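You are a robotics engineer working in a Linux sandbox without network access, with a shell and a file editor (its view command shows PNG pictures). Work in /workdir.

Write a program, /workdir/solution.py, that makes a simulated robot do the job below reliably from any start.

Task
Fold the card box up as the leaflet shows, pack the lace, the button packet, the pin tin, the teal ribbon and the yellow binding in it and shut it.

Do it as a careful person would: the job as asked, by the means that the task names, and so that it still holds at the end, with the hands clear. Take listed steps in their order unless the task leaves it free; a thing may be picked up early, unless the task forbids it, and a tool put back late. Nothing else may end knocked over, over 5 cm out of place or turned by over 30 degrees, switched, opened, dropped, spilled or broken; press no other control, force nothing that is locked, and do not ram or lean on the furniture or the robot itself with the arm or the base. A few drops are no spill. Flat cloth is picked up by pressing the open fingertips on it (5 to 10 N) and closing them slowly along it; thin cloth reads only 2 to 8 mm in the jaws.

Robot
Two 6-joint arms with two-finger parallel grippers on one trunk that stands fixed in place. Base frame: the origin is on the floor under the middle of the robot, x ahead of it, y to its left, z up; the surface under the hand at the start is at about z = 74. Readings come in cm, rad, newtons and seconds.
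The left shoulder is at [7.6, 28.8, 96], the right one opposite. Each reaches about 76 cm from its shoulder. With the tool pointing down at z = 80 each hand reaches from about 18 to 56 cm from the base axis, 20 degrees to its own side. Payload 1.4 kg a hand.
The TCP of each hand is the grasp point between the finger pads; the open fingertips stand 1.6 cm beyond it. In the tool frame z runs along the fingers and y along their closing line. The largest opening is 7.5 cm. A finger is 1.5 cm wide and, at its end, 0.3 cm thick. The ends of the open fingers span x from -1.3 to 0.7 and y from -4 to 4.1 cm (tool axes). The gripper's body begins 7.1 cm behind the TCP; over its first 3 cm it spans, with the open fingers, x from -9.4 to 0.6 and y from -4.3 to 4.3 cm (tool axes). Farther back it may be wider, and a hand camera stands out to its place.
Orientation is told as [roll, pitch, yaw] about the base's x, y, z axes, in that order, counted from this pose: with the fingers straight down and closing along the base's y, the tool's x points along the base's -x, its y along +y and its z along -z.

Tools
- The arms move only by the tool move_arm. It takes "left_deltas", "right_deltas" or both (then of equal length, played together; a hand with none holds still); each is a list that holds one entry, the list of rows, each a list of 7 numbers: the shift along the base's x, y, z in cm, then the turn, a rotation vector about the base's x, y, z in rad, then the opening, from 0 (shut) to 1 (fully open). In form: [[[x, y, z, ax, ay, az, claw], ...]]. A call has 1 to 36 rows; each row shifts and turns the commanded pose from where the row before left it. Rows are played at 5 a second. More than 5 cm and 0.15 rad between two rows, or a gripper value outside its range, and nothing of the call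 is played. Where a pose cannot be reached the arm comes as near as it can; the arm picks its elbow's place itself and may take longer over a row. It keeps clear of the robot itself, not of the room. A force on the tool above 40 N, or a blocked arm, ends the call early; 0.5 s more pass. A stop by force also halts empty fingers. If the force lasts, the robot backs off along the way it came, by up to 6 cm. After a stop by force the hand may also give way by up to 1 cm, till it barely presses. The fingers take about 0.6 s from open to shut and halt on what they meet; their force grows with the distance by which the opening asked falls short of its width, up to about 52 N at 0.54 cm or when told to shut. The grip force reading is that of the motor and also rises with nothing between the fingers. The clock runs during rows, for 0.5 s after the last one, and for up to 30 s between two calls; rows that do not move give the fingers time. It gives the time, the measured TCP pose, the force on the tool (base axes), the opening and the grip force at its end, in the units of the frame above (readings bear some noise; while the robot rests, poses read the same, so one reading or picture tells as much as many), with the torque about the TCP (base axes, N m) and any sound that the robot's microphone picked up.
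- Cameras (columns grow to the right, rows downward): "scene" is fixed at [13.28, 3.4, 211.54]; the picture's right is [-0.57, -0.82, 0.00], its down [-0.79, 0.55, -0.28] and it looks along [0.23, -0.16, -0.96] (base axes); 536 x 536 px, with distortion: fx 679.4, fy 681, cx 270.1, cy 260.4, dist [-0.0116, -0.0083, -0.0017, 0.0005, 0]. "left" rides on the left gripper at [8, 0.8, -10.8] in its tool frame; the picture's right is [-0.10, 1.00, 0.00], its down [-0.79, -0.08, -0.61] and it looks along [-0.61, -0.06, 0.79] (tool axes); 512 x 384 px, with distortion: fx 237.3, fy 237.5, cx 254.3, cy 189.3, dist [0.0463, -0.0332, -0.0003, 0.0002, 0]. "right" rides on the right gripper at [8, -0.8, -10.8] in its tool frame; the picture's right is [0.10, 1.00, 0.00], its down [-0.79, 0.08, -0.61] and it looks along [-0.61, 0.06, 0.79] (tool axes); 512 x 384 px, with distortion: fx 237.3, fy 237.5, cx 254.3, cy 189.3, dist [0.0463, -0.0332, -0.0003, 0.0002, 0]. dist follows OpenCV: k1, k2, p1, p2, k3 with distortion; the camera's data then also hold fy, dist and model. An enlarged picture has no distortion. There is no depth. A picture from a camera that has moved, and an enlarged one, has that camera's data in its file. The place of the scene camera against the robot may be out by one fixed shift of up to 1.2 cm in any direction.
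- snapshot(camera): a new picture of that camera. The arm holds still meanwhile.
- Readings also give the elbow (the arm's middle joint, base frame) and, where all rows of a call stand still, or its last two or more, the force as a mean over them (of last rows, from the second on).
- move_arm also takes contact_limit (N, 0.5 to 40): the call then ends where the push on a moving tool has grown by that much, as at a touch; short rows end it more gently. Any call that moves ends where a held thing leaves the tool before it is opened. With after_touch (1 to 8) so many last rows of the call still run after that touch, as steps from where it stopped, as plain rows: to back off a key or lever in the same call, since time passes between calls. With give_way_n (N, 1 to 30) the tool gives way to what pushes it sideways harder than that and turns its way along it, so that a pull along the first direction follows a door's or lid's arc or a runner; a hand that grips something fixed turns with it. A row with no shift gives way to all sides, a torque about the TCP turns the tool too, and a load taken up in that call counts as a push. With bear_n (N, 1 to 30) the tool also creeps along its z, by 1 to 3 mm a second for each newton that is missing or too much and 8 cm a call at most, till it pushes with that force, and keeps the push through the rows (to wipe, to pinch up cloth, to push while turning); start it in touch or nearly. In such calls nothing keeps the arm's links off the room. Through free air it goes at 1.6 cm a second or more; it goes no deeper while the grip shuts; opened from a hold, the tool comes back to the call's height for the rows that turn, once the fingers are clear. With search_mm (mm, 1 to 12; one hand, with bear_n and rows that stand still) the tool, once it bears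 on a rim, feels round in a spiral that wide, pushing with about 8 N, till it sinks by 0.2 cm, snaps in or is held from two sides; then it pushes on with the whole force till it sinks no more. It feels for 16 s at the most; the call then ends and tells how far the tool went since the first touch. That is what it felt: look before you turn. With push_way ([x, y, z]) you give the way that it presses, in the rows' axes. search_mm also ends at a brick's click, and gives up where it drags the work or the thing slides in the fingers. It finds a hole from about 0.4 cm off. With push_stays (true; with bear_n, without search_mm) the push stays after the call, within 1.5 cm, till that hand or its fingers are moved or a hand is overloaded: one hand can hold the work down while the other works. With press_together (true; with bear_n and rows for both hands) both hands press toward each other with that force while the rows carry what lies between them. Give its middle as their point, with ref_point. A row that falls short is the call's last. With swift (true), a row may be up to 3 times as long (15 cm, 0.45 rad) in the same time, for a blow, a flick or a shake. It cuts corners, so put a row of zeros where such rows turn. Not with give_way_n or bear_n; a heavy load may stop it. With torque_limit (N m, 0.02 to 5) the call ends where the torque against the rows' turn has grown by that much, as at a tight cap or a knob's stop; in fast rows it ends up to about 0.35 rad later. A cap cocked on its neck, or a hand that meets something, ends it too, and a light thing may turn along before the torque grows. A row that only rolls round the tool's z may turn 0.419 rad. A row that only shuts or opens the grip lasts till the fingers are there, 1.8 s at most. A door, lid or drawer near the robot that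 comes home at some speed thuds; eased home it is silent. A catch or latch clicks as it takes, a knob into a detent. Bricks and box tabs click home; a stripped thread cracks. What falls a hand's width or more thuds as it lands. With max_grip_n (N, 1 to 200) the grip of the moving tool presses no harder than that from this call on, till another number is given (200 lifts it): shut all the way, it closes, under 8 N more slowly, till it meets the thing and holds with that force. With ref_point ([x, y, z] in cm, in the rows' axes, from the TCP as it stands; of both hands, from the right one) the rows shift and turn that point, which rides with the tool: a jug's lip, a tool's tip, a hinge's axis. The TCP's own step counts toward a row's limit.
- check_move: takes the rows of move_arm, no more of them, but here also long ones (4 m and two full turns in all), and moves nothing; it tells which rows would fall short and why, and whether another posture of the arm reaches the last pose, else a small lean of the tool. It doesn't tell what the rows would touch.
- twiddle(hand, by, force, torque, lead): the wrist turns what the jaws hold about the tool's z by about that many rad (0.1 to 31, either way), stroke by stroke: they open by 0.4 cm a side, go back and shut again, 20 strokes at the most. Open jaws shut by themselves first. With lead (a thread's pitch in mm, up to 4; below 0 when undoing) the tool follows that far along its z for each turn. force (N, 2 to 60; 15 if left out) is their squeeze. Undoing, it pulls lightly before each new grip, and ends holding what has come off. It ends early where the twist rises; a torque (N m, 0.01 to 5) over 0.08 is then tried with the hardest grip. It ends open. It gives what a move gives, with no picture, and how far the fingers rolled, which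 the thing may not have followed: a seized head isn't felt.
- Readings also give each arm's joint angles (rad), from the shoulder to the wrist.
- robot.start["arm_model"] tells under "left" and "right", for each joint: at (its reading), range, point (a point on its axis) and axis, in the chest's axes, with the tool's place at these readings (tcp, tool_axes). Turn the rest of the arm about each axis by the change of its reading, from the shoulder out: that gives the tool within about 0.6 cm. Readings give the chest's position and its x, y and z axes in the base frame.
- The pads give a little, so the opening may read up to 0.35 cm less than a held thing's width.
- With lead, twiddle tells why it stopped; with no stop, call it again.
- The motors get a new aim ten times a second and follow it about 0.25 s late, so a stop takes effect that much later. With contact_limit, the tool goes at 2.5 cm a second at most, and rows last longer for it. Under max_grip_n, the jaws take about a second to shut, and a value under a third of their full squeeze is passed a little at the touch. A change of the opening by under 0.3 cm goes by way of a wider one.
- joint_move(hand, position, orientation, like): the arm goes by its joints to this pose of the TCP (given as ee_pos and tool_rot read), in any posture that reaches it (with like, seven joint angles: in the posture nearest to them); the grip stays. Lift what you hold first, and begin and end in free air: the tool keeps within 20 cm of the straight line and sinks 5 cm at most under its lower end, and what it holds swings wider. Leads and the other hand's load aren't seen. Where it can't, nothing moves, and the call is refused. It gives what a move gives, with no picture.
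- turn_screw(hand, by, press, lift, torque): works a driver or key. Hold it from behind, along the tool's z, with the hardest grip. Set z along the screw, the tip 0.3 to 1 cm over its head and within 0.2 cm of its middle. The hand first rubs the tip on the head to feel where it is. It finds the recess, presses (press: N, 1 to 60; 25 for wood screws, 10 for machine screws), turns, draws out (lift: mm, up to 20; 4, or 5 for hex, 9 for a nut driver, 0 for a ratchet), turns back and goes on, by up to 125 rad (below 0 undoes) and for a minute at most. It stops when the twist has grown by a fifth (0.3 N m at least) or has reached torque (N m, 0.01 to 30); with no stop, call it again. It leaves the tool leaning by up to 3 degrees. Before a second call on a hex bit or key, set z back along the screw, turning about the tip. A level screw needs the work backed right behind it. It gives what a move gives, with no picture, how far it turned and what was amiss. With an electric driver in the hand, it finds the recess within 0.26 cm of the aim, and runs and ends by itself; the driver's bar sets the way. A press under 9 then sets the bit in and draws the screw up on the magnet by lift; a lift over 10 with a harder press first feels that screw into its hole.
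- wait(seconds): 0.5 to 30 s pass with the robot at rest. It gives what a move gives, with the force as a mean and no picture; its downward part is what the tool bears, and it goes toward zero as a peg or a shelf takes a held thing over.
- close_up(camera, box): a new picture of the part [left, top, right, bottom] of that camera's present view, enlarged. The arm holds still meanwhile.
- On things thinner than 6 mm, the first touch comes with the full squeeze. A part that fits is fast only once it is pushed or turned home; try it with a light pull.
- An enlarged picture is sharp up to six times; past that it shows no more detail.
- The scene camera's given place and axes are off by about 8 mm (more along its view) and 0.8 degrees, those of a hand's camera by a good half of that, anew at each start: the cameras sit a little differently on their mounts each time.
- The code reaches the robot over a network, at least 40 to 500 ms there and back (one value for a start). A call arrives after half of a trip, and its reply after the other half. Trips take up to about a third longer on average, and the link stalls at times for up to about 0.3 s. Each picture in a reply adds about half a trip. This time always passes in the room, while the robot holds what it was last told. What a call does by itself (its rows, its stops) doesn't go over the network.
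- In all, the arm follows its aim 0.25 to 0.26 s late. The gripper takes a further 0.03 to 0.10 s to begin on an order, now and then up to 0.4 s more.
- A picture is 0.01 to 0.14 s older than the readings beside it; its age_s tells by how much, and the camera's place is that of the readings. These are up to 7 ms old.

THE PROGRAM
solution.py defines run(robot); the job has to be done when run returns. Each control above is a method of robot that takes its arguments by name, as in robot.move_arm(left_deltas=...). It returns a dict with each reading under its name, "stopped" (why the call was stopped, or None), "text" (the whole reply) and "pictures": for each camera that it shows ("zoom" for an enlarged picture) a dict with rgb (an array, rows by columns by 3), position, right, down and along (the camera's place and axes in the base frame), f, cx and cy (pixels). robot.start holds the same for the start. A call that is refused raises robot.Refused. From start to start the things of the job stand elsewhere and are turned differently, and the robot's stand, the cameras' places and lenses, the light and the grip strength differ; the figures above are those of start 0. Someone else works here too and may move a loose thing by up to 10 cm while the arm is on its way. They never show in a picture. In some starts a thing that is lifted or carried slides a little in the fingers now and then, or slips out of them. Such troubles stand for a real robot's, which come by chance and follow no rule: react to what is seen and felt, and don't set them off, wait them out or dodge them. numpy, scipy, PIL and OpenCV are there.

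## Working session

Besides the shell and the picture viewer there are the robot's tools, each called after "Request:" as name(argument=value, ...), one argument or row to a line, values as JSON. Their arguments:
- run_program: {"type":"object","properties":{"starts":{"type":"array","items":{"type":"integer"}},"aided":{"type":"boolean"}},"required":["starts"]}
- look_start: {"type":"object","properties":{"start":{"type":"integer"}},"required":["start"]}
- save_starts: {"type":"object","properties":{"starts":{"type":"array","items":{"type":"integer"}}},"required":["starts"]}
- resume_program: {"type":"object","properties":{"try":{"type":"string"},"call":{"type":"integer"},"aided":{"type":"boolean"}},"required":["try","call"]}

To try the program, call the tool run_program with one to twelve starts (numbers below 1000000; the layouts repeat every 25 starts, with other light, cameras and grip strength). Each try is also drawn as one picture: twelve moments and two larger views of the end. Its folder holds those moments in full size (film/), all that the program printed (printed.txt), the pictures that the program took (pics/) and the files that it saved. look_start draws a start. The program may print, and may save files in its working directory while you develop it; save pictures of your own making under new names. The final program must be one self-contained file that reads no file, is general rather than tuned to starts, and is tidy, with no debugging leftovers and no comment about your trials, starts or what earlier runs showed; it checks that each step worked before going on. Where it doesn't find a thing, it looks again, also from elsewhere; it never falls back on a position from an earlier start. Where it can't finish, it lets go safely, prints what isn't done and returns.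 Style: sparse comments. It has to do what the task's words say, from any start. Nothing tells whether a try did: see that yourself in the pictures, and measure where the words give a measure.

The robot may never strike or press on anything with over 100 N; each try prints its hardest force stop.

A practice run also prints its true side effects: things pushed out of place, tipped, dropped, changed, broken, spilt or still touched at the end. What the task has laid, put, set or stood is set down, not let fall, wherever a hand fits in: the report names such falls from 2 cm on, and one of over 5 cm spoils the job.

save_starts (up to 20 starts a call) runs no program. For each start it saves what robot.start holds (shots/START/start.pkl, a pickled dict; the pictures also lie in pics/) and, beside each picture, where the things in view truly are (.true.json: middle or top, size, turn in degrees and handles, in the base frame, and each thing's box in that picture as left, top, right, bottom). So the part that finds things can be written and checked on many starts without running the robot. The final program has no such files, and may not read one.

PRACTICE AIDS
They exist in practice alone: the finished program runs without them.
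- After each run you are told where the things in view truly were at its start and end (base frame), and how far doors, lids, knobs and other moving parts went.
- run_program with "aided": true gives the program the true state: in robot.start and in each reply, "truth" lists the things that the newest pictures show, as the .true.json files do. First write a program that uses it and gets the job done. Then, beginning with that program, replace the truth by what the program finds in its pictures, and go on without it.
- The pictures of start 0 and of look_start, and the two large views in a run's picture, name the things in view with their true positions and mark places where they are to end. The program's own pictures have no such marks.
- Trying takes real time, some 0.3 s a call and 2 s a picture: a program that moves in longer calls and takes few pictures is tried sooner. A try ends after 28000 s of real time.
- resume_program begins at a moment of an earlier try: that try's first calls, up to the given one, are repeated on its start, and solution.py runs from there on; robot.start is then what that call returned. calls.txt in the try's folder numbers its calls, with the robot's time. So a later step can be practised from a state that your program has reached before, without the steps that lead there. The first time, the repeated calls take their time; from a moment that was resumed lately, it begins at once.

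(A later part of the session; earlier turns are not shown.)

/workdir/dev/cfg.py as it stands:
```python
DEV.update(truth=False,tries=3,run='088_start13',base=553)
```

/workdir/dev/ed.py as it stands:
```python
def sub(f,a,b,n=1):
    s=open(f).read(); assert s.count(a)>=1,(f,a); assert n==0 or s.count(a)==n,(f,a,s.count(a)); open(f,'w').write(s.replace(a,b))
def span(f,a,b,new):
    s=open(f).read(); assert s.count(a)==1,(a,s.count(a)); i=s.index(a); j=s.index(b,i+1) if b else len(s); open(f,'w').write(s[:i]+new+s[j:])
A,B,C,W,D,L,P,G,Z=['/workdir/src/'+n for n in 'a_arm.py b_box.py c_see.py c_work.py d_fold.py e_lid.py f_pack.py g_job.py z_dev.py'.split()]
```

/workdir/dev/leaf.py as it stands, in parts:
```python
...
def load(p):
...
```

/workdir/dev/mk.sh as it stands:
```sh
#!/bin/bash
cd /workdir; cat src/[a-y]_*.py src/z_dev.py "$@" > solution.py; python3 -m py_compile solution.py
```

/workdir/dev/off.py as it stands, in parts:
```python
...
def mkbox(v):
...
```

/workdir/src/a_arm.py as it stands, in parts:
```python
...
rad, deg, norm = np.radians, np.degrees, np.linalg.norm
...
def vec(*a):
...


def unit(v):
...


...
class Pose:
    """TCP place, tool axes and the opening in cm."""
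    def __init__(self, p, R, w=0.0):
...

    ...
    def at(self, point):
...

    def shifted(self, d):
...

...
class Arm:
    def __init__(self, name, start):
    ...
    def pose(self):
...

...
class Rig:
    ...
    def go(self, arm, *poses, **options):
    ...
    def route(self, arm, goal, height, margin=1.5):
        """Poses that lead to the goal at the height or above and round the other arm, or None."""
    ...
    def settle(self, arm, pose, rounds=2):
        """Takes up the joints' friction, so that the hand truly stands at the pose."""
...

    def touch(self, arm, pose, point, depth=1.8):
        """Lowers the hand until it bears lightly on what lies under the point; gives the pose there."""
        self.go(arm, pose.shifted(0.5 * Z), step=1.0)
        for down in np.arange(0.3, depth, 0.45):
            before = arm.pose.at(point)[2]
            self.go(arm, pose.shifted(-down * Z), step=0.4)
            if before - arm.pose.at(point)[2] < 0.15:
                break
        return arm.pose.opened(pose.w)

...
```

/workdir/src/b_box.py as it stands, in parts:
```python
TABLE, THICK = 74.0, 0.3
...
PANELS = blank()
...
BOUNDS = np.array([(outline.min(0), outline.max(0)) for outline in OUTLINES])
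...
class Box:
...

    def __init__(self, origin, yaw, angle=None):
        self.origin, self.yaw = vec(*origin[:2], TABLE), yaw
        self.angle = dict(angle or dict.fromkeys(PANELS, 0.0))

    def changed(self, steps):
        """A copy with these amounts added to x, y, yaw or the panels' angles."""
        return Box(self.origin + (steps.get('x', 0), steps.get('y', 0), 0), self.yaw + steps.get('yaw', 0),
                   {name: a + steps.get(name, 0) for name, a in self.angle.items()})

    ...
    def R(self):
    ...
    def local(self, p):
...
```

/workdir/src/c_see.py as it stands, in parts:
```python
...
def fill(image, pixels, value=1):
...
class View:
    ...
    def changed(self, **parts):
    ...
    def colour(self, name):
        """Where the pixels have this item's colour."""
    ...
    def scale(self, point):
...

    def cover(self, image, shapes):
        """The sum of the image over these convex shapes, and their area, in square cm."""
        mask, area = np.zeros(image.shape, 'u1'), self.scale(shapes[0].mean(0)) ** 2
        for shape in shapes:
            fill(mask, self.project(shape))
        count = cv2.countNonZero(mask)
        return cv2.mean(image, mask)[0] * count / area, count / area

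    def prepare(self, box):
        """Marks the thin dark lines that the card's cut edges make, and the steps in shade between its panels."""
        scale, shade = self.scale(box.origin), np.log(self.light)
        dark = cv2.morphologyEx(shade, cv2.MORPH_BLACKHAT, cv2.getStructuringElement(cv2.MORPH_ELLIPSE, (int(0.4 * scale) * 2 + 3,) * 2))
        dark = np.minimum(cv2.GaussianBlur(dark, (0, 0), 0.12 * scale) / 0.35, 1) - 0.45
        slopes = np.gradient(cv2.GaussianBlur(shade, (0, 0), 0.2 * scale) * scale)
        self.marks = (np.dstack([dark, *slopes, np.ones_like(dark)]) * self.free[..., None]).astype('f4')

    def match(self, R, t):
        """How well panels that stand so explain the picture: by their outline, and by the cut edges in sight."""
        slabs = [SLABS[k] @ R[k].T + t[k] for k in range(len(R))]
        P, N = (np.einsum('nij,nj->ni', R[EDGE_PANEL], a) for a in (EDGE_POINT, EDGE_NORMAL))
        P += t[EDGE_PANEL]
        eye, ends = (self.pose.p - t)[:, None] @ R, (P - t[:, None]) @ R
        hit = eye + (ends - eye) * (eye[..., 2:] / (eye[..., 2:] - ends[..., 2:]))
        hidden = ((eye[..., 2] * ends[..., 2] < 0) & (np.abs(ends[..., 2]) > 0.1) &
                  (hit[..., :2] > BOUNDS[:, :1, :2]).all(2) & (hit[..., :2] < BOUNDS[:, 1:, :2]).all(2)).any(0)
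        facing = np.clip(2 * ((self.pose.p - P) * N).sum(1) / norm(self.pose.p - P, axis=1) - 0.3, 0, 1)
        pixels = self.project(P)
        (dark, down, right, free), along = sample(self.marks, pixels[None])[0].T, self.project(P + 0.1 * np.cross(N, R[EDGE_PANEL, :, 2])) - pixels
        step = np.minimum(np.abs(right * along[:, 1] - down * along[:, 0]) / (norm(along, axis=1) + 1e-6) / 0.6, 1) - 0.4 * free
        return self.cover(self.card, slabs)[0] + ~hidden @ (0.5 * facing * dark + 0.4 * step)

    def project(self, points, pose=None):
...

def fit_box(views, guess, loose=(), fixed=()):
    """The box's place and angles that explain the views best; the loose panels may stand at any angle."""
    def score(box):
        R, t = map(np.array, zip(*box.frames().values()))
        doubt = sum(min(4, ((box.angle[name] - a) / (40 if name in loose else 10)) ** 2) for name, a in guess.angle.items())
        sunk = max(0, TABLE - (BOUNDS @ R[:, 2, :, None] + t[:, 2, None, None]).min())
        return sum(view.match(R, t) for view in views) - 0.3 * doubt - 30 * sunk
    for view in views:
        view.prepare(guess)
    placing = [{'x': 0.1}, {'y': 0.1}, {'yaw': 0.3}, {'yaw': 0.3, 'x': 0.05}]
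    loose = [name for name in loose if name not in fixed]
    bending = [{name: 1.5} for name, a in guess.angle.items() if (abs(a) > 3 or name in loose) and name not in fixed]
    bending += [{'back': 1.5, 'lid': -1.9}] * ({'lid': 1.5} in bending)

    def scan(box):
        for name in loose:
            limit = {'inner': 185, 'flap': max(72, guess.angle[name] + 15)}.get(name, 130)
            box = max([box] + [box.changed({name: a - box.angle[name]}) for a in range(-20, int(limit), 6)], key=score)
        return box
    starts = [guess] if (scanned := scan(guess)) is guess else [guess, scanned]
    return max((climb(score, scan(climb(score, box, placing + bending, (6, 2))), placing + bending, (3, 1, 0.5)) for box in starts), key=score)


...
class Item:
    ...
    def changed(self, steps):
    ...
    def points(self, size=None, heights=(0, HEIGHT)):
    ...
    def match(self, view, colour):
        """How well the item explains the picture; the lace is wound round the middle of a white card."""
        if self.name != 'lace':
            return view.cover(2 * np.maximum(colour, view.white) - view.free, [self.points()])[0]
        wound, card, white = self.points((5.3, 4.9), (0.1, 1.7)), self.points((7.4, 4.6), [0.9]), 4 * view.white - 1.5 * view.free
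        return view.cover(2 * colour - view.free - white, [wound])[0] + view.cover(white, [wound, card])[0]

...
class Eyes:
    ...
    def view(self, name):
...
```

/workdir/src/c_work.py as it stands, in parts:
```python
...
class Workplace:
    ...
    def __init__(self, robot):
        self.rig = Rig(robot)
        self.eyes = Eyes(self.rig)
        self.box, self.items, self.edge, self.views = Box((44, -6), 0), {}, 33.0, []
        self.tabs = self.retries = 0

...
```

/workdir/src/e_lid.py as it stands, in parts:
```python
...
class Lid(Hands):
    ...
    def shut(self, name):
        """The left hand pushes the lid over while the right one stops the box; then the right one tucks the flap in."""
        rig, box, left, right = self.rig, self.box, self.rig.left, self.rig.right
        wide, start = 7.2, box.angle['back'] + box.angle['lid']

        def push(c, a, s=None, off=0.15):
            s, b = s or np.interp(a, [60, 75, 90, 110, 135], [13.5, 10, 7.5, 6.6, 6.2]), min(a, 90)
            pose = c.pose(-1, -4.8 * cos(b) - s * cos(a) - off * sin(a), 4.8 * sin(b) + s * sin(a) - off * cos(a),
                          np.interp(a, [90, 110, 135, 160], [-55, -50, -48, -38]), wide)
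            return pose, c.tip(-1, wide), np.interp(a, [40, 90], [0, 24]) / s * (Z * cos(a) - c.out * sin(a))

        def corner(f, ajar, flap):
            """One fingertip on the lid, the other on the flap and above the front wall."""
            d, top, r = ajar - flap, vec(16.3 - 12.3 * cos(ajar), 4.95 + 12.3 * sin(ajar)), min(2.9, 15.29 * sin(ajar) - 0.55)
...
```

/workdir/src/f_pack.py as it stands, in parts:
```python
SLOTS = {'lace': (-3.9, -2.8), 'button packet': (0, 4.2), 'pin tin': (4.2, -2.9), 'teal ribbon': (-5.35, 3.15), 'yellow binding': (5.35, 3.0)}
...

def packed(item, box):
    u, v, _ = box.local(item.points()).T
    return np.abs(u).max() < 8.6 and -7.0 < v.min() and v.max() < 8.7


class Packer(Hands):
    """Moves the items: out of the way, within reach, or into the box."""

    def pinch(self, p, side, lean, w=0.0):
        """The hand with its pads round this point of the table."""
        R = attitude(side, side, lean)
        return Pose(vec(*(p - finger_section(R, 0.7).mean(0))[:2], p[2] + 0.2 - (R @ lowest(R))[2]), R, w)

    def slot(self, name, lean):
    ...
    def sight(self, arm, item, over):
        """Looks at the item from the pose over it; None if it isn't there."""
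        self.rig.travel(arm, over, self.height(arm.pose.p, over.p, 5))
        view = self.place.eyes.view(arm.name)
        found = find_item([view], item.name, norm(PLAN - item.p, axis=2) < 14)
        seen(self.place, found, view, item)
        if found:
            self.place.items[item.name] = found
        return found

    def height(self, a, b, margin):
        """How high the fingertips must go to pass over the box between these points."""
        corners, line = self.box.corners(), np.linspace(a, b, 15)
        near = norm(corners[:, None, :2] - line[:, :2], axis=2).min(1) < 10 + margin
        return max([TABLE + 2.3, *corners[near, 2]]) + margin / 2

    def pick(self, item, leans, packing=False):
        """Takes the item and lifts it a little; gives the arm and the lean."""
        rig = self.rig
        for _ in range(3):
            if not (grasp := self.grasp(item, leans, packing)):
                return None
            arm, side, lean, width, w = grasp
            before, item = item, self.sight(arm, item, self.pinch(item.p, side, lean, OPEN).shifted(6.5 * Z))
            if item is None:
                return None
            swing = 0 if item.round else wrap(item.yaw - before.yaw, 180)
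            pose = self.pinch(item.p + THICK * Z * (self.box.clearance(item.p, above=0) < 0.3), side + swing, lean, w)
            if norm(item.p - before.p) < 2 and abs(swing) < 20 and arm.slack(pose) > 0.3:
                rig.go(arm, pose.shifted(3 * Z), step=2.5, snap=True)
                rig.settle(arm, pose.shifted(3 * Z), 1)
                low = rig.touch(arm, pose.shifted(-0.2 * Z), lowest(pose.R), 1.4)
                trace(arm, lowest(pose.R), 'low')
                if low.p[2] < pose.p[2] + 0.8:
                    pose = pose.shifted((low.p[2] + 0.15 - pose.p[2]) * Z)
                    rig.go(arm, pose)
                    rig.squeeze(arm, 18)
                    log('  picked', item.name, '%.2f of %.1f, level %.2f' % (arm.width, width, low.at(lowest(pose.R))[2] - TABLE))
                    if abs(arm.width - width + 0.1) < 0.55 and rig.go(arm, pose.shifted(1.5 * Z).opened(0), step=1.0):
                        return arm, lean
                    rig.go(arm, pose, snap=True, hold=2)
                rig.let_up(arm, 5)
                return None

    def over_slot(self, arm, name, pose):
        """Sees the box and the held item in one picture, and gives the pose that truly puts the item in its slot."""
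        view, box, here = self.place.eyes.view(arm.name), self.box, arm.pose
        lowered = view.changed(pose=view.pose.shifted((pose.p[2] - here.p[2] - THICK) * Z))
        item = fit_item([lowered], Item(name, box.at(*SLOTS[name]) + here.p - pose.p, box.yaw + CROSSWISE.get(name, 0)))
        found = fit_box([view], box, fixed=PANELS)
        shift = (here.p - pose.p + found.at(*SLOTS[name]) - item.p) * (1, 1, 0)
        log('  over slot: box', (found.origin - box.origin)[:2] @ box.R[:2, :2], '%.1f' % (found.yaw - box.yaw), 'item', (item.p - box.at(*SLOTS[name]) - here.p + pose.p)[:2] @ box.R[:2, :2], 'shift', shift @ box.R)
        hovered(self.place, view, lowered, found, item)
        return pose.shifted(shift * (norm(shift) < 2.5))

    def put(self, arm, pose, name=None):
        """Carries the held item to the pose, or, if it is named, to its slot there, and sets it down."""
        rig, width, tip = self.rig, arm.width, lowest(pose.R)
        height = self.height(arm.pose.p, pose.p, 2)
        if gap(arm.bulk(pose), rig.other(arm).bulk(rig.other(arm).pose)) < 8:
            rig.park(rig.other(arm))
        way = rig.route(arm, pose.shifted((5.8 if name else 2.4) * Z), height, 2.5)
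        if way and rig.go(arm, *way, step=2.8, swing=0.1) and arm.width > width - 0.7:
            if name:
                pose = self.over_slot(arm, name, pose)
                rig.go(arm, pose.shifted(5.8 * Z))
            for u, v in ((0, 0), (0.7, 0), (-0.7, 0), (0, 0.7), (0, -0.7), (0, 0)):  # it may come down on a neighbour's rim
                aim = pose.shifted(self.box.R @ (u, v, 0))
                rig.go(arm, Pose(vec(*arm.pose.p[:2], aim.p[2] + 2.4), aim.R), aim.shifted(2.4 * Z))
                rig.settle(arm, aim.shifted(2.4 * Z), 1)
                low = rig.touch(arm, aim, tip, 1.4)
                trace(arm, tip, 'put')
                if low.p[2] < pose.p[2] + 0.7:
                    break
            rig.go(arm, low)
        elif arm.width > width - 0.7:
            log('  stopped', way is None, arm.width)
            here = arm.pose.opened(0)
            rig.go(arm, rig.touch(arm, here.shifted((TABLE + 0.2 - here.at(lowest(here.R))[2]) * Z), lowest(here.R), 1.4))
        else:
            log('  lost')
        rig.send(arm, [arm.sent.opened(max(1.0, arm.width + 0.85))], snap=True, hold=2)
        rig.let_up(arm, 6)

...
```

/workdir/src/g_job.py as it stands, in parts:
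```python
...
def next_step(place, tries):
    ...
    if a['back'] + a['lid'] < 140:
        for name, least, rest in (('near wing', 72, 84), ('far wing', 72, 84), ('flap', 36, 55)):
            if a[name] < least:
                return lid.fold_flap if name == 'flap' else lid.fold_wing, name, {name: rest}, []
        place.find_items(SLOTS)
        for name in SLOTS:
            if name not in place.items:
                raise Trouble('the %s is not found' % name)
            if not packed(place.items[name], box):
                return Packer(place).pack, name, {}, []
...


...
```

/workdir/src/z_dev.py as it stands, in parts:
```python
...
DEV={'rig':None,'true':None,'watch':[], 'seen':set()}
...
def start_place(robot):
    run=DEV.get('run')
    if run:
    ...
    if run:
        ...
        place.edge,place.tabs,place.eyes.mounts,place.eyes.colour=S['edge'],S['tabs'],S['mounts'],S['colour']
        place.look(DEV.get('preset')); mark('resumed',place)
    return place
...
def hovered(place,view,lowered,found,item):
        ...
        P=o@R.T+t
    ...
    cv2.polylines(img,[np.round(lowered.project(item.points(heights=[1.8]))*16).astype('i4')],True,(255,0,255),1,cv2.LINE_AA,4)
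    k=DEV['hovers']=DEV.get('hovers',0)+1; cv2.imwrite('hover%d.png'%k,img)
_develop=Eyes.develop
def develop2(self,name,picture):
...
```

View /workdir/runs/094_start13/film.png

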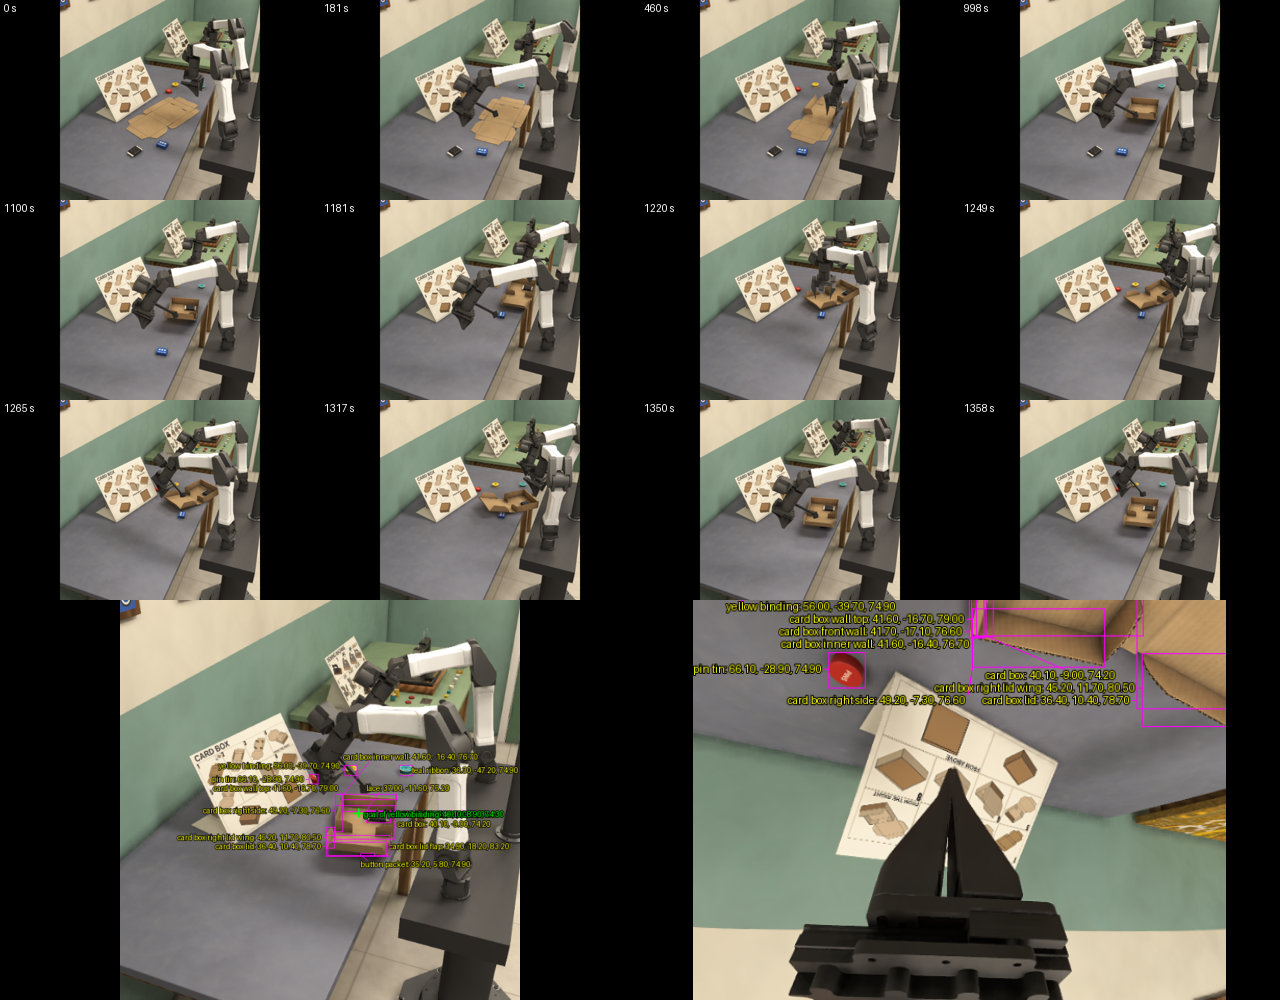

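```bash
cd /workdir; cat dev/slots.py; python3 - <<'E'
import sys; sys.path.insert(0,'dev')
from off import *
for n in (596,634):
    S=pickle.load(open('runs/094_start13/state%d.pkl'%n,'rb')); b=mkbox(S['true']); t=S['things']['lace']; print(n,b.local(vec(*t['centre'])),t['yaw']-b.yaw,t.get('tilt'), mkbox(S['box']).local(vec(*S['items']['lace'][0])))
ims=[cv2.imread('runs/094_start13/hover%d.png'%k) for k in (1,2)]
cv2.imwrite('/tmp/a.png',cv2.resize(np.hstack(ims),None,fx=1.5,fy=1.5))
E
```

```text
import sys; sys.path.insert(0,'dev')
from off import *
for d in [d for p in sys.argv[1:] for d in sorted(glob.glob('runs/%s*'%p))]:
    out=[]
    for l in open(d+'/log.txt'):
        if m:=re.match(r'== pack (.*) \| call (\d+)',l):
            S=pickle.load(open('%s/state%s.pkl'%(d,m[2]),'rb'))
            if not S['true']: continue
            b=mkbox(S['true']); t=S['things'][m[1]]; p=b.local(vec(*t['centre']))
            if norm(p)<12: out.append('%s %+.1f %+.1f%s%s'%(m[1][:4],*(p[:2]-SLOTS[m[1]]),' z%.1f'%p[2] if p[2]>1.35 else '',' y%.0f'%wrap(t['yaw']-b.yaw,180) if m[1][0] in 'lb' else ''))
    if out: print(d[5:],' | '.join(out))
596 [-4.78 -1.52  1.2 ] 0.0 0 [21.81 43.71  0.  ]
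634 [-4.08 -2.67  1.2 ] 1.0 0 [-3.57 -1.61  0.  ]
```

View /tmp/a.png

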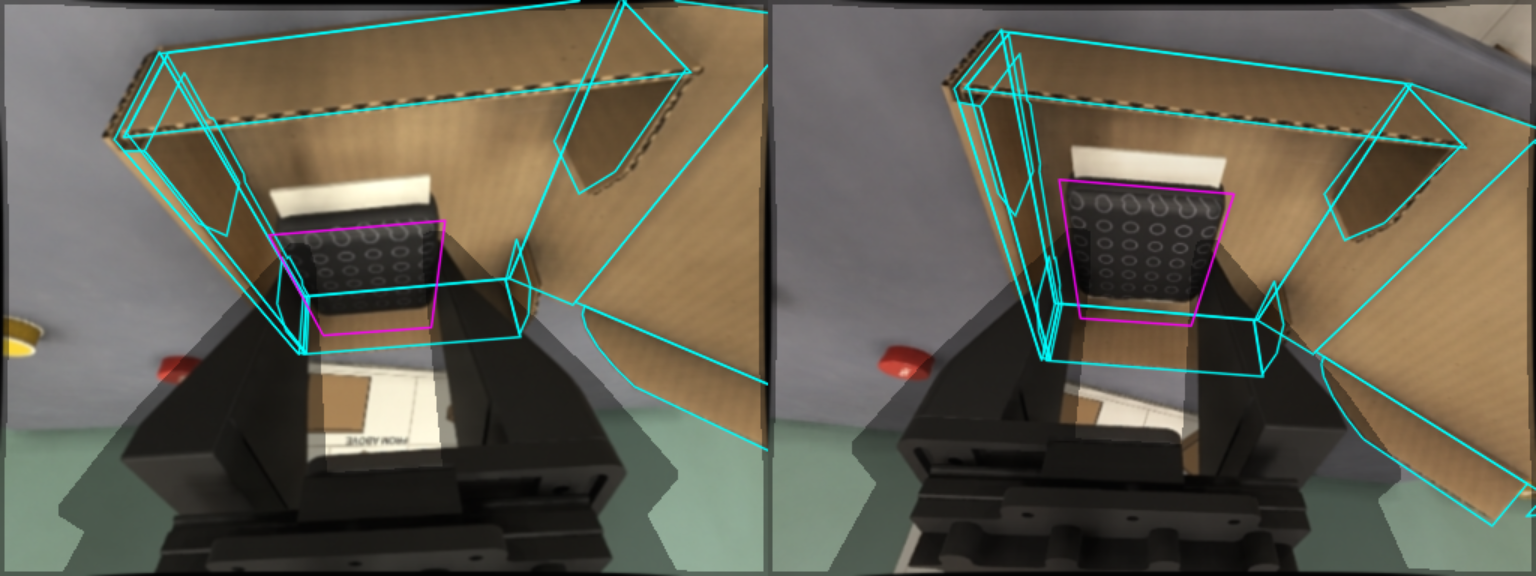

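```bash
cd /workdir; python3 - <<'E'
import sys; sys.path.insert(0,'dev')
from ed import *
sub(A,'''    def touch(self, arm, pose, point, depth=1.8):''','''    def descend(self, arm, pose, heights):
        """Comes down over the pose, making up for what the hand trails sideways; gives the pose to aim at from there on."""
        aim = pose
        for height in heights:
            self.go(arm, aim.shifted(height * Z), step=2.5, snap=True)
            aim = aim.shifted(0.8 * (pose.p - arm.pose.p) * (1, 1, 0))
        return aim

    def touch(self, arm, pose, point, depth=1.8):''')
sub(P,'''                rig.go(arm, pose.shifted(3 * Z), step=2.5, snap=True)
                rig.settle(arm, pose.shifted(3 * Z), 1)
''','''                pose = rig.descend(arm, pose, (4, 3))
''')
sub(P,'''                aim = pose.shifted(self.box.R @ (u, v, 0))
                rig.go(arm, Pose(vec(*arm.pose.p[:2], aim.p[2] + 2.4), aim.R), aim.shifted(2.4 * Z))
                rig.settle(arm, aim.shifted(2.4 * Z), 1)
                low = rig.touch(arm, aim, tip, 1.4)
''','''                rig.go(arm, Pose(vec(*arm.pose.p[:2], pose.p[2] + 4.5), pose.R))
                low = rig.touch(arm, rig.descend(arm, pose.shifted(self.box.R @ (u, v, 0)), (3.6, 2.9, 2.3)), tip, 1.4)
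''')
sub(P,'''                pose = self.over_slot(arm, name, pose)
                rig.go(arm, pose.shifted(5.8 * Z))
''','''                pose = self.over_slot(arm, name, pose)
''')
sub(P,"(5.8 if name else 2.4)","(5.8 if name else 4.5)")
sub(P,"height = self.height(arm.pose.p, pose.p, 2)","height = self.height(arm.pose.p, pose.p)")
sub(P,"self.height(arm.pose.p, over.p, 5)","self.height(arm.pose.p, over.p)")
span(P,"    def height(self","    def pick",'''    def height(self, a, b):
        """How high the fingertips must go to pass over the box between these points."""
        corners = np.vstack([self.box.changed({'flap': flap - self.box.angle['flap']}).corners() for flap in (0, 50)])
        near = norm(corners[:, None, :2] - np.linspace(a, b, 15)[:, :2], axis=2).min(1) < 13
        return max([TABLE + 2.3, *corners[near, 2]]) + 2.5

''')
sub(B,"""        self.origin, self.yaw = vec(*origin[:2], TABLE), yaw
""","""        self.origin, self.yaw = vec(*origin[:2], level), yaw
""")
sub(B,"def __init__(self, origin, yaw, angle=None):","def __init__(self, origin, yaw, angle=None, level=TABLE):")
sub(B,"added to x, y, yaw or","added to x, y, z, yaw or")
sub(B,"for name, a in self.angle.items()})","for name, a in self.angle.items()}, self.origin[2] + steps.get('z', 0))")
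sub(C,"def fit_box(views, guess, loose=(), fixed=()):","def fit_box(views, guess, loose=(), fixed=(), moves=()):")
sub(C,"sunk = max(0, TABLE - (BOUNDS","sunk = max(0, box.origin[2] - (BOUNDS")
sub(C,"{'yaw': 0.3, 'x': 0.05}]","{'yaw': 0.3, 'x': 0.05}, *moves]")
sub(P,"found = fit_box([view], box, fixed=PANELS)","found = fit_box([view], box, fixed=PANELS, moves=[dict(zip('xyz', 0.1 * unit(box.at(0, 0, 3) - view.pose.p))), {'z': 0.1}])")
sub(P,"(found.origin - box.origin)[:2] @ box.R[:2, :2], '%.1f'","(found.origin - box.origin) @ box.R, '%.1f'")
E
echo "DEV.update(truth=False,tries=3,run='088_start13',base=553,preset={'flap':55})" > dev/cfg.py; grep -n "preset" src/z_dev.py; sed -i "s/place.look(DEV.get('preset')); mark/place.box.angle.update(DEV.get('preset',{})); place.look(); mark/" src/z_dev.py; dev/mk.sh dev/cfg.py
```

```text
64:        place.look(DEV.get('preset')); mark('resumed',place)
```

Request:
resume_program(
  try="088_start13",
  call=553,
  aided=true,
)

```text
start 13: the program ran to its end; ended at 1331 s after 254 calls; force stops 0; side effects: none; picture: runs/095_start13/film.png
truly, at the start (base frame, cm): card box middle [47.3, -4.8, 74.1], turned -23.0 degrees; lace middle [52.2, 38.5, 74.9], turned 70.0 degrees; card box inside top [47.4, -4.7, 74.3], turned -23.0 degrees; button packet middle [40.4, 28.5, 74.9], turned -7.0 degrees; pin tin middle [57.5, -28.9, 74.9], turned -21.0 degrees; teal ribbon middle [36.6, -44.4, 74.9], turned 10.0 degrees; yellow binding middle [56.0, -39.7, 74.9], turned 148.0 degrees; card box left side middle [36.6, -0.4, 74.1], turned to 0.0 degrees (shut 90.0, open 0.0); card box left back ear middle [40.7, 9.3, 74.1], turned to 0.0 degrees (shut 90.0, open 0.0); card box left front ear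 middle [32.5, -10.3, 74.1], turned to -0.0 degrees (shut 90.0, open 0.0); card box left lid wing middle [45.6, 18.5, 74.1], turned to 0.0 degrees (shut 90.0, open 0.0); card box back wall middle [51.3, 4.9, 74.1], turned to -0.0 degrees (shut 90.0, open 0.0); card box front wall middle [43.2, -14.6, 74.1], turned to -0.0 degrees (shut 90.0, open 0.0); card box wall top middle [42.2, -17.1, 74.1], turned to -0.0 degrees (shut 90.0, open 0.0); card box inner wall middle [41.2, -19.6, 74.1], turned to 0.0 degrees (shut 90.0, open 0.0); card box lid middle [55.2, 14.2, 74.1], turned to 0.0 degrees (shut 90.0, open 0.0)
truly, at the end (base frame, cm): card box middle [39.6, -9.0, 74.1], turned 12.0 degrees; card box wall top middle [41.2, -16.7, 79.0], turned to 80.1 degrees (shut 90.0, open 0.0); card box left front ear middle [35.1, -18.0, 76.6], turned to 89.6 degrees (shut 90.0, open 0.0); card box back wall middle [37.9, -0.9, 76.6], turned to 87.4 degrees (shut 90.0, open 0.0); card box lid flap middle [41.0, -15.9, 77.0], turned to 87.1 degrees (shut 90.0, open 0.0); card box front wall middle [41.3, -17.0, 76.6], turned to 89.5 degrees (shut 90.0, open 0.0); card box inner wall middle [41.1, -16.3, 76.7], turned to 98.9 degrees (shut 90.0, open 0.0); card box left back ear middle [31.6, -2.7, 76.6], turned to 89.6 degrees (shut 90.0, open 0.0); card box lid middle [39.4, -8.3, 79.0], turned to 92.5 degrees (shut 90.0, open 0.0); card box left lid wing middle [30.9, -10.4, 77.1], turned to 87.7 degrees (shut 90.0, open 0.0); card box left side middle [30.6, -10.9, 76.6], turned to 89.2 degrees (shut 90.0, open 0.0); card box right front ear middle [47.3, -15.4, 76.6], turned to 89.6 degrees (shut 90.0, open 0.0); card box right lid wing middle [48.1, -6.8, 77.1],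 turned to 87.7 degrees (shut 90.0, open 0.0); card box right side middle [48.6, -7.1, 76.6], turned to 89.2 degrees (shut 90.0, open 0.0)
truly, parts that move: card box left side turns from 90 (shut) to 0 (open) degrees: 0 at the start, 0 to 89.2 on the way, 89.2 at the end; card box left back ear turns from 90 (shut) to 0 (open) degrees: 0 at the start, 0 to 90.1 on the way, 89.6 at the end; card box left front ear turns from 90 (shut) to 0 (open) degrees: -0 at the start, -0 to 89.6 on the way, 89.6 at the end; card box left lid wing turns from 90 (shut) to 0 (open) degrees: 0 at the start, 0 to 87.7 on the way, 87.7 at the end; card box back wall turns from 90 (shut) to 0 (open) degrees: -0 at the start, -0 to 90.5 on the way, 87.4 at the end; card box front wall turns from 90 (shut) to 0 (open) degrees: -0 at the start, -0 to 89.5 on the way, 89.5 at the end; card box wall top turns from 90 (shut) to 0 (open) degrees: -0 at the start, -0 to 80.1 on the way, 80.1 at the end; card box inner wall turns from 90 (shut) to 0 (open) degrees: 0 at the start, 0 to 99 on the way, 98.9 at the end
```

```bash
cd /workdir; cut -c1-130 runs/095_start13/log.txt | head -80; python3 dev/slots.py 095; python3 - <<'E'
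import cv2,numpy as np
ims=[cv2.imread('/workdir/runs/095_start13/hover%d.png'%k) for k in range(1,6)]
ims.append(ims[0]*0)
cv2.imwrite('/tmp/a.png',np.vstack([np.hstack(ims[:3]),np.hstack(ims[3:])]))
E
```

```text
   look1 mis 0.08 off [-0.72  0.5 ] -0.1 nB+5
== resumed | call 558 t992 cpu1 (39.8 -8.9 12) nW89 fW89? nF90 fF90? nB90 fB89? F90 I179 B34? nw85 fw83 fl54
   seen lace [ 0.14 -0.26] 0
low l tip [21.25 43.79 -0.16] F [ 1.26 -1.06 -3.  ] w7.48 lag0.02 1.0 (39.8 -8.9 12) nW89? fW89? nF90 fF90 nB90? fB89 F90 I179 B34
  picked lace 4.97 of 5.0, level -0.16
  over slot: box [ 0.06 -0.73 -0.27] 0.2 item [0.85 0.18] shift [-0.79 -0.92  0.  ]
put l tip [-5.72 -3.08  0.62] F [ 0.72 -1.8  -3.54] w4.97 lag0.07 1.1 (39.8 -9.0 12) nW89 fW89 nF90 fF90 nB90 fB89? F90 I179 B34 n
   look2 mis 0.09 off [-0.73  0.55] -0.1 
== pack lace | call 596 t1047 cpu2 (39.7 -9.0 12) nW89 fW89? nF90 fF90? nB90? fB89? F90 I179 B33? nw85 fw83 fl54
   seen button packet [-0.17 -0.07] 0
low l tip [ 7.05 43.23 -0.13] F [ 1.29 -1.99 -5.86] w7.46 lag0.03 1.1 (39.7 -9.0 12) nW89? fW89? nF90 fF90? nB90? fB89 F90 I179? B
  picked button packet 5.42 of 5.5, level -0.13
  over slot: box [12.91 -3.86 -3.81] 45.1 item [ 0.24 -0.05] shift [ 9.69 -5.04  0.  ]
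put l tip [-1.02  4.7   0.37] F [ 0.62 -1.43 -3.14] w5.42 lag0.04 0.8 (39.7 -9.0 12) nW89 fW89 nF90 fF90? nB90 fB89 F90 I179 B33 n
   look3 mis 0.09 off [-0.75  0.55] 0.2 
== pack button packet | call 635 t1100 cpu4 (39.7 -8.9 12) nW89 fW89? nF90 fF90? nB90? fB89? F90 I179 B33? nw85 fw83 fl54
   seen pin tin [ 0.51 -0.15] 
low r tip [ 22.03 -24.4    0.24] F [ 0.7  -0.11 -1.94] w7.19 lag0.02 1.2 (39.7 -8.9 12) nW89? fW89 nF90? fF90 nB90? fB89? F90 I179
  picked pin tin 4.61 of 4.8, level 0.24
  over slot: box [ 29.92   4.51 -13.5 ] 29.4 item [ 0.4  -0.04] shift [30.4   6.98  0.  ]
put r tip [ 4.15 -2.09  0.24] F [ 1.65  0.15 -3.1 ] w4.61 lag0.01 0.6 (39.7 -8.9 12) nW89 fW89 nF90 fF90 nB90? fB89 F90 I179 B33 n
   look4 mis 0.09 off [-0.75  0.35] 0.4 
== pack pin tin | call 674 t1150 cpu6 (39.7 -8.8 12) nW89 fW89? nF90 fF90? nB90? fB89? F90 I179 B33? nw85 fw83 fl54
   seen teal ribbon [ 0.06 -0.56] 
low r tip [-11.21 -34.06  -0.07] F [ 1.13 -0.87 -6.03] w7.49 lag0.02 0.7 (39.7 -8.8 12) nW89? fW89? nF90 fF90? nB90? fB89 F90 I179
  picked teal ribbon 4.91 of 5.0, level -0.07
  over slot: box [ 0.04 -0.01 -0.08] -0.3 item [ 0.5  -0.06] shift [-0.44  0.08  0.  ]
put r tip [-6.97  3.83  0.37] F [ 0.94  0.38 -4.58] w4.91 lag0.03 0.7 (39.7 -8.8 12) nW89 fW89 nF90 fF90? nB90 fB89 F90 I179 B33 n
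   look5 mis 0.09 off [-0.78  0.4 ] 0.2 
== pack teal ribbon | call 713 t1201 cpu8 (39.7 -8.8 12) nW89 fW89? nF90 fF90? nB86? fB89? F90 I179 B33? nw85 fw83 fl54
   seen lace [ 0.82 -0.06] -1
low r tip [-3.84 -1.41  0.2 ] F [ 0.5   0.27 -6.37] w7.50 lag0.02 1.7 (39.7 -9.1 13) nW89 fW89 nF90 fF90 nB86 fB89? F90 I179 B33 n
  picked lace 4.99 of 5.0, level 0.20
  over slot: box [-0.03 -0.47 -0.27] 0.9 item [-0.23 -0.1 ] shift [ 0.24 -0.43  0.  ]
put r tip [-4.41 -2.16  0.29] F [ 0.76  0.05 -3.92] w4.99 lag0.03 0.6 (39.6 -9.3 13) nW89 fW89 nF90 fF90 nB86 fB89? F90 I179 B32 n
   look6 mis 0.08 off [-0.82  0.6 ] 0.1 
== pack lace | call 744 t1234 cpu10 (39.6 -9.3 13) nW89 fW89? nF90 fF90? nB86? fB89? F90 I179 B32? nw85 fw83 fl54
   seen yellow binding [ 0.62 -0.74] 
low r tip [  8.56 -32.92  -0.1 ] F [ 0.43 -0.31 -2.14] w7.50 lag0.02 0.7 (39.6 -9.3 13) nW89? fW89? nF90? fF90 nB86? fB89? F90 I17
  picked yellow binding 4.91 of 5.0, level -0.10
  over slot: box [ 13.57  -5.1  -11.2 ] 21.9 item [ 0.15 -0.03] shift [11.92 -3.29  0.  ]
put r tip [4.14 3.99 0.32] F [ 0.37  0.34 -2.37] w4.91 lag0.02 0.7 (39.6 -9.3 13) nW89? fW89 nF90? fF90 nB86 fB89 F90 I179 B32 nw8
   look7 mis 0.08 off [-0.77  0.45] 0.1 
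== pack yellow binding | call 774 t1272 cpu11 (39.6 -9.1 13) nW89 fW89? nF90 fF90? nB86? fB89? F90 I179 B32? nw85 fw83 fl54
shut -1 -10 1 20
pushed l tip [-0.73  3.6   8.36] F [ 0.14 -4.45 -5.09] w7.18 lag0.05 1.6 (39.6 -9.1 13) B90 L55 nw85? fw83? fl54?
  . r tip [-0.82 -7.04 11.18] F [-1.1  0.4  0.6] w5.30 lag0.02 0.7 (39.5 -9.0 13) B90 L60 nw87 fw86? fl63
  . r tip [-0.99 -6.84 10.03] F [-1.19  0.74  1.38] w4.62 lag0.03 0.8 (39.1 -8.1 12) B89 L64 nw87 fw86? fl72
  . r tip [-0.89 -5.74  9.81] F [-0.31  2.42 -0.85] w3.99 lag0.05 1.1 (39.1 -8.2 11) B88 L63 nw87 fw86? fl93
  . r tip [-0.87 -5.42  9.52] F [ 0.18  2.87 -0.79] w3.04 lag0.05 1.1 (39.1 -8.2 11) B87 L66 nw87 fw86? fl104
  . r tip [-0.87 -5.55  8.36] F [-0.05  1.64  0.08] w3.55 lag0.03 0.7 (39.2 -8.2 11) B86 L69 nw87? fw86? fl103
  . r tip [-0.85 -5.88  7.33] F [ 0.19  1.12 -0.46] w3.32 lag0.02 0.3 (39.2 -8.2 11) B87 L74 nw87? fw86? fl104
  . r tip [-0.71 -6.38  6.09] F [-0.12  0.67  0.26] w3.42 lag0.02 0.4 (39.2 -8.2 11) B87 L79 nw87? fw86? fl97
  . r tip [-0.51 -6.63  5.55] F [-0.5   0.02  0.97] w3.28 lag0.01 0.3 (39.2 -8.2 11) B86 L83 nw87? fw86? fl92
  . r tip [-0.47 -7.74  5.04] F [-1.08 -1.65  1.19] w3.38 lag0.03 0.7 (39.6 -9.0 12) B87 L87 nw87? fw86? fl90
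  . r tip [-0.5  -7.8   5.17] F [-1.74 -0.84  2.77] w3.38 lag0.02 0.7 (39.6 -9.0 12) B87 L89 nw87? fw86? fl90
off r tip [-1.05 -6.86  9.02] F [-1.49 -1.02  3.3 ] w3.38 lag0.02 0.5 (39.6 -9.0 12) B87 L89 nw87? fw86? fl90
flush r tip [-0.34 -3.12  5.41] F [ 0.24  0.2  -1.53] w0.00 lag0.01 0.4 (39.6 -9.0 12) B87 L91 nw88? fw86? fl88
flush r tip [-0.35 -3.08  5.07] F [ 0.2   0.1  -1.36] w0.00 lag0.01 0.4 (39.6 -9.0 12) B87 L92 nw88? fw86? fl87
flush r tip [-0.35 -3.08  5.07] F [ 0.2   0.1  -1.36] w0.00 lag0.01 0.4 (39.6 -9.0 12) B87 L92 nw88? fw86? fl87
   look8 mis 0.00 off [-0.82  0.05] 0.0 nB+6 fB+6 fl+30
== shut lid | call 807 t1330 cpu15 (39.6 -9.0 12) nW89? fW89? nF90 fF90? nB90 fB90 F90 I179 B87 L92 nw88? fw88? fl87
DONE
095_start13 lace -0.7 +0.7 y-1 | butt +0.2 +0.9 y89 | pin  +0.7 +0.3 | teal -0.4 +0.1 | lace -0.1 +0.3 y0 | yell -0.1 +0.2
```

View /tmp/a.png

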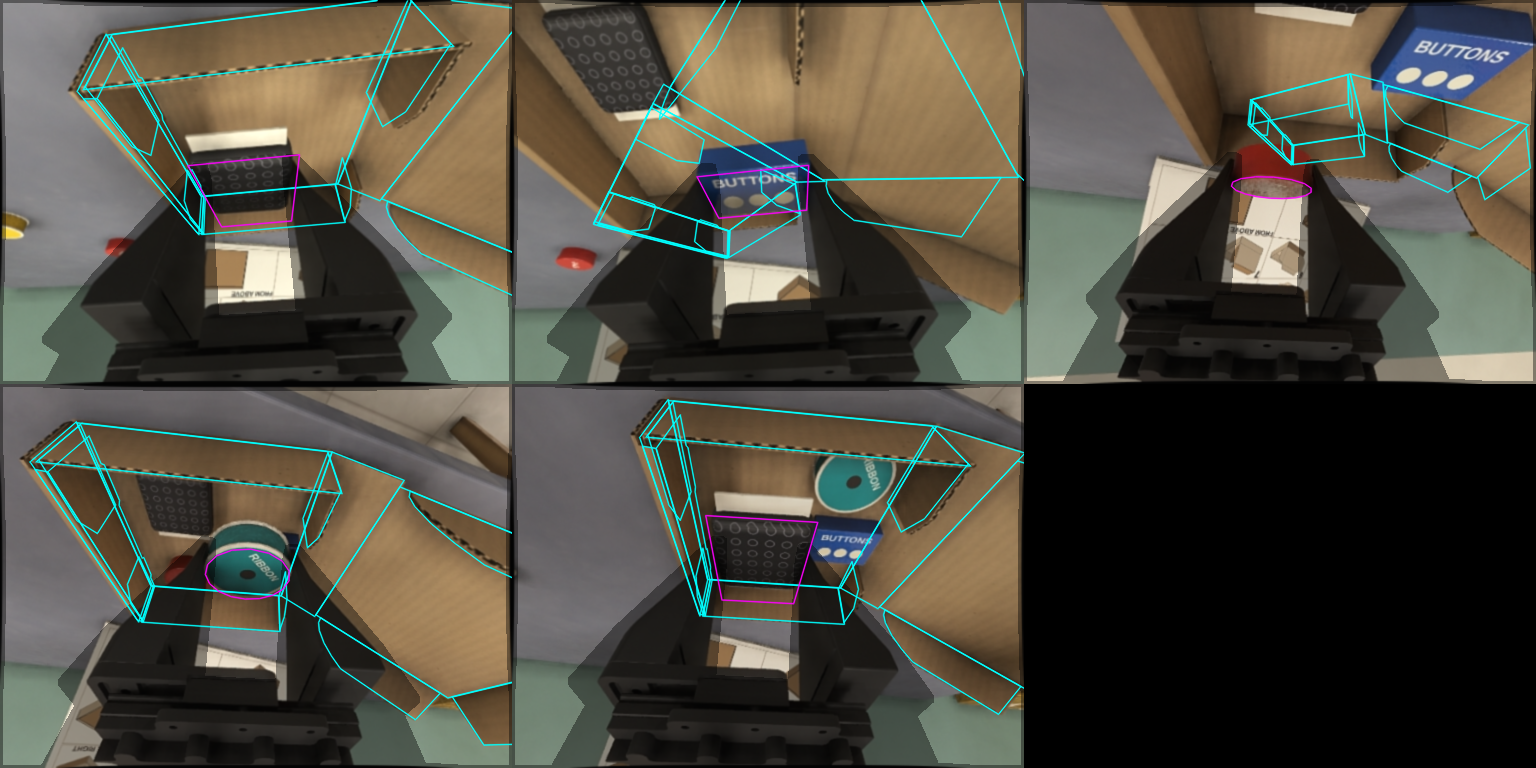

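```bash
cd /workdir; python3 - <<'E'
import sys; sys.path.insert(0,'dev')
from ed import *
span(C,"    def cover(self","    def prepare",'''    def cover(self, image, shapes, scale):
        """The sum of the image over these convex shapes, in square cm at this many pixels to the cm."""
        mask = np.zeros(image.shape, 'u1')
        for shape in shapes:
            fill(mask, self.project(shape))
        return cv2.mean(image, mask)[0] * cv2.countNonZero(mask) / scale ** 2

''')
sub(C,"""        self.marks = (np.dstack([dark, *slopes, np.ones_like(dark)]) * self.free[..., None]).astype('f4')""","""        self.marks, self.box_scale = (np.dstack([dark, *slopes, np.ones_like(dark)]) * self.free[..., None]).astype('f4'), scale""")
sub(C,"self.cover(self.card, slabs)[0]","self.cover(self.card, slabs, self.box_scale)")
sub(C,"""        if self.name != 'lace':
            return view.cover(2 * np.maximum(colour, view.white) - view.free, [self.points()])[0]
""","""        scale = view.scale(self.p + self.HEIGHT / 2 * Z)
        if self.name != 'lace':
            return view.cover(2 * np.maximum(colour, view.white) - view.free, [self.points()], scale)
""")
sub(C,"[wound])[0] + view.cover(white, [wound, card])[0]","[wound], scale) + view.cover(white, [wound, card], scale)")
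sub(P,"way = rig.route(arm, pose.shifted((5.8 if name else 4.5) * Z), height, 2.5)","way = rig.route(arm, pose.shifted(self.box.R @ (-5 - SLOTS[name][0], 0, 5.8) if name else 4.5 * Z), height, 2.5)")
span(P,"def packed(","class Packer",'''def packed(item, box, spare):
    u, v, _ = box.local(item.points()).T
    return max(np.abs(u).max() - 8.6, -7.0 - v.min(), v.max() - 8.7) < spare


''')
sub(G,"if not packed(place.items[name], box):","if not packed(place.items[name], box, 0 if place.shuts else 0.9):")
sub(W,"self.tabs = self.retries = 0","self.tabs = self.retries = self.shuts = 0")
sub(L,"""        wide, start = 7.2, box.angle['back'] + box.angle['lid']
""","""        wide, start = 7.2, box.angle['back'] + box.angle['lid']
        self.place.shuts += 1
""")
sub(Z,"""    k=DEV['hovers']=DEV.get('hovers',0)+1;""","""    k=DEV['hovers']=DEV.get('hovers',0)+1
    pickle.dump({'views':[dict(source=v.source,pose=vars(v.pose),free=np.packbits(v.free>0),sum=v.checksum,colour=place.eyes.colour[v.source[0]]) for v in [view]],'low':vars(lowered.pose),'guess':vars(place.box),'box':vars(found),'item':vars(item)},open('hover%d.pkl'%k,'wb'));""")
E
grep -n "cover(" src/*.py | cut -c1-150; echo "DEV.update(truth=False,tries=3,run='088_start6',base=504,preset={'flap':55})" > dev/cfg.py; dev/mk.sh dev/cfg.py
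cat > dev/hov.py <<'E'
import cv2,numpy as np,sys,glob
fs=[f for p in sys.argv[1:] for f in sorted(glob.glob('/workdir/runs/%s*/hover*.png'%p))][:9]
ims=[cv2.imread(f) for f in fs]
while len(ims)%3: ims.append(ims[0]*0)
cv2.imwrite('/tmp/a.png',np.vstack([np.hstack(ims[i:i+3]) for i in range(0,len(ims),3)]))
E
```

```text
src/c_see.py:96:    def cover(self, image, shapes, scale):
src/c_see.py:124:        return self.cover(self.card, slabs, self.box_scale) + ~hidden @ (0.5 * facing * dark + 0.4 * step)
src/c_see.py:245:            return view.cover(2 * np.maximum(colour, view.white) - view.free, [self.points()], scale)
src/c_see.py:247:        return view.cover(2 * colour - view.free - white, [wound], scale) + view.cover(white, [wound, card], scale)
```

Request:
resume_program(
  try="088_start6",
  call=504,
  aided=true,
)

```text
start 6: the program ran to its end; ended at 1713 s after 283 calls; force stops 0; side effects: none; picture: runs/096_start6/film.png
truly, at the start (base frame, cm): card box middle [49.2, -11.8, 74.1], turned 12.0 degrees; lace middle [51.3, 34.4, 74.9], turned -86.0 degrees; card box inside top [49.1, -11.7, 74.3], turned 12.0 degrees; button packet middle [71.0, 32.6, 74.9], turned -90.0 degrees; pin tin middle [39.0, -35.6, 74.9], turned 112.0 degrees; teal ribbon middle [61.4, -42.0, 74.9], turned 150.0 degrees; yellow binding middle [65.0, -32.3, 74.9], turned -24.0 degrees; card box left side middle [37.9, -14.2, 74.1], turned to 0.0 degrees (shut 90.0, open 0.0); card box left back ear middle [35.7, -3.9, 74.1], turned to 0.0 degrees (shut 90.0, open 0.0); card box left front ear middle [40.1, -24.7, 74.1], turned to -0.0 degrees (shut 90.0, open 0.0); card box left lid wing middle [34.5, 6.5, 74.1], turned to 0.0 degrees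 (shut 90.0, open 0.0); card box back wall middle [47.0, -1.5, 74.1], turned to -0.0 degrees (shut 90.0, open 0.0); card box front wall middle [51.4, -22.2, 74.1], turned to -0.0 degrees (shut 90.0, open 0.0); card box wall top middle [51.9, -24.9, 74.1], turned to -0.0 degrees (shut 90.0, open 0.0); card box inner wall middle [52.5, -27.5, 74.1], turned to 0.0 degrees (shut 90.0, open 0.0); card box lid flap middle [42.9, 17.7, 74.1], turned to 0.0 degrees (shut 90.0, open 0.0)
truly, at the end (base frame, cm): card box middle [38.6, -9.1, 74.1], turned 9.0 degrees; card box wall top middle [39.8, -16.9, 79.0], turned to 80.7 degrees (shut 90.0, open 0.0); card box left front ear middle [33.6, -17.8, 76.6], turned to 89.6 degrees (shut 90.0, open 0.0); card box lid flap middle [39.7, -16.1, 77.2], turned to 87.6 degrees (shut 90.0, open 0.0); card box front wall middle [39.9, -17.2, 76.6], turned to 89.5 degrees (shut 90.0, open 0.0); card box inner wall middle [39.7, -16.5, 76.7], turned to 98.4 degrees (shut 90.0, open 0.0); card box lid middle [38.5, -8.4, 79.0], turned to 92.0 degrees (shut 90.0, open 0.0); card box left lid wing middle [29.9, -10.1, 77.2], turned to 87.6 degrees (shut 90.0, open 0.0); card box left side middle [29.5, -10.5, 76.6], turned to 89.1 degrees (shut 90.0, open 0.0); card box right front ear middle [46.0, -15.9, 76.6], turned to 89.6 degrees (shut 90.0, open 0.0); card box left back ear middle [31.0, -2.4, 76.6], turned to 89.6 degrees (shut 90.0, open 0.0); card box right lid wing middle [47.2, -7.4, 77.2], turned to 87.6 degrees (shut 90.0, open 0.0); card box back wall middle [37.4, -0.9, 76.6], turned to 87.3 degrees (shut 90.0, open 0.0); card box right side middle [47.7, -7.7, 76.6], turned to 89.1 degrees (shut 90.0, open 0.0); card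 box right back ear middle [43.8, -0.4, 76.6], turned to 89.6 degrees (shut 90.0, open 0.0)
truly, parts that move: card box left side turns from 90 (shut) to 0 (open) degrees: 0 at the start, -0.1 to 149.5 on the way, 89.1 at the end; card box left back ear turns from 90 (shut) to 0 (open) degrees: 0 at the start, -17.3 to 166.1 on the way, 89.6 at the end; card box left front ear turns from 90 (shut) to 0 (open) degrees: -0 at the start, -37.1 to 157.4 on the way, 89.6 at the end; card box left lid wing turns from 90 (shut) to 0 (open) degrees: 0 at the start, 0 to 164.6 on the way, 87.6 at the end; card box back wall turns from 90 (shut) to 0 (open) degrees: -0 at the start, -1.6 to 90.5 on the way, 87.3 at the end; card box front wall turns from 90 (shut) to 0 (open) degrees: -0 at the start, -0 to 90.9 on the way, 89.5 at the end; card box wall top turns from 90 (shut) to 0 (open) degrees: -0 at the start, -0 to 98.4 on the way, 80.7 at the end; card box inner wall turns from 90 (shut) to 0 (open) degrees: 0 at the start, 0 to 110.3 on the way, 98.4 at the end
```

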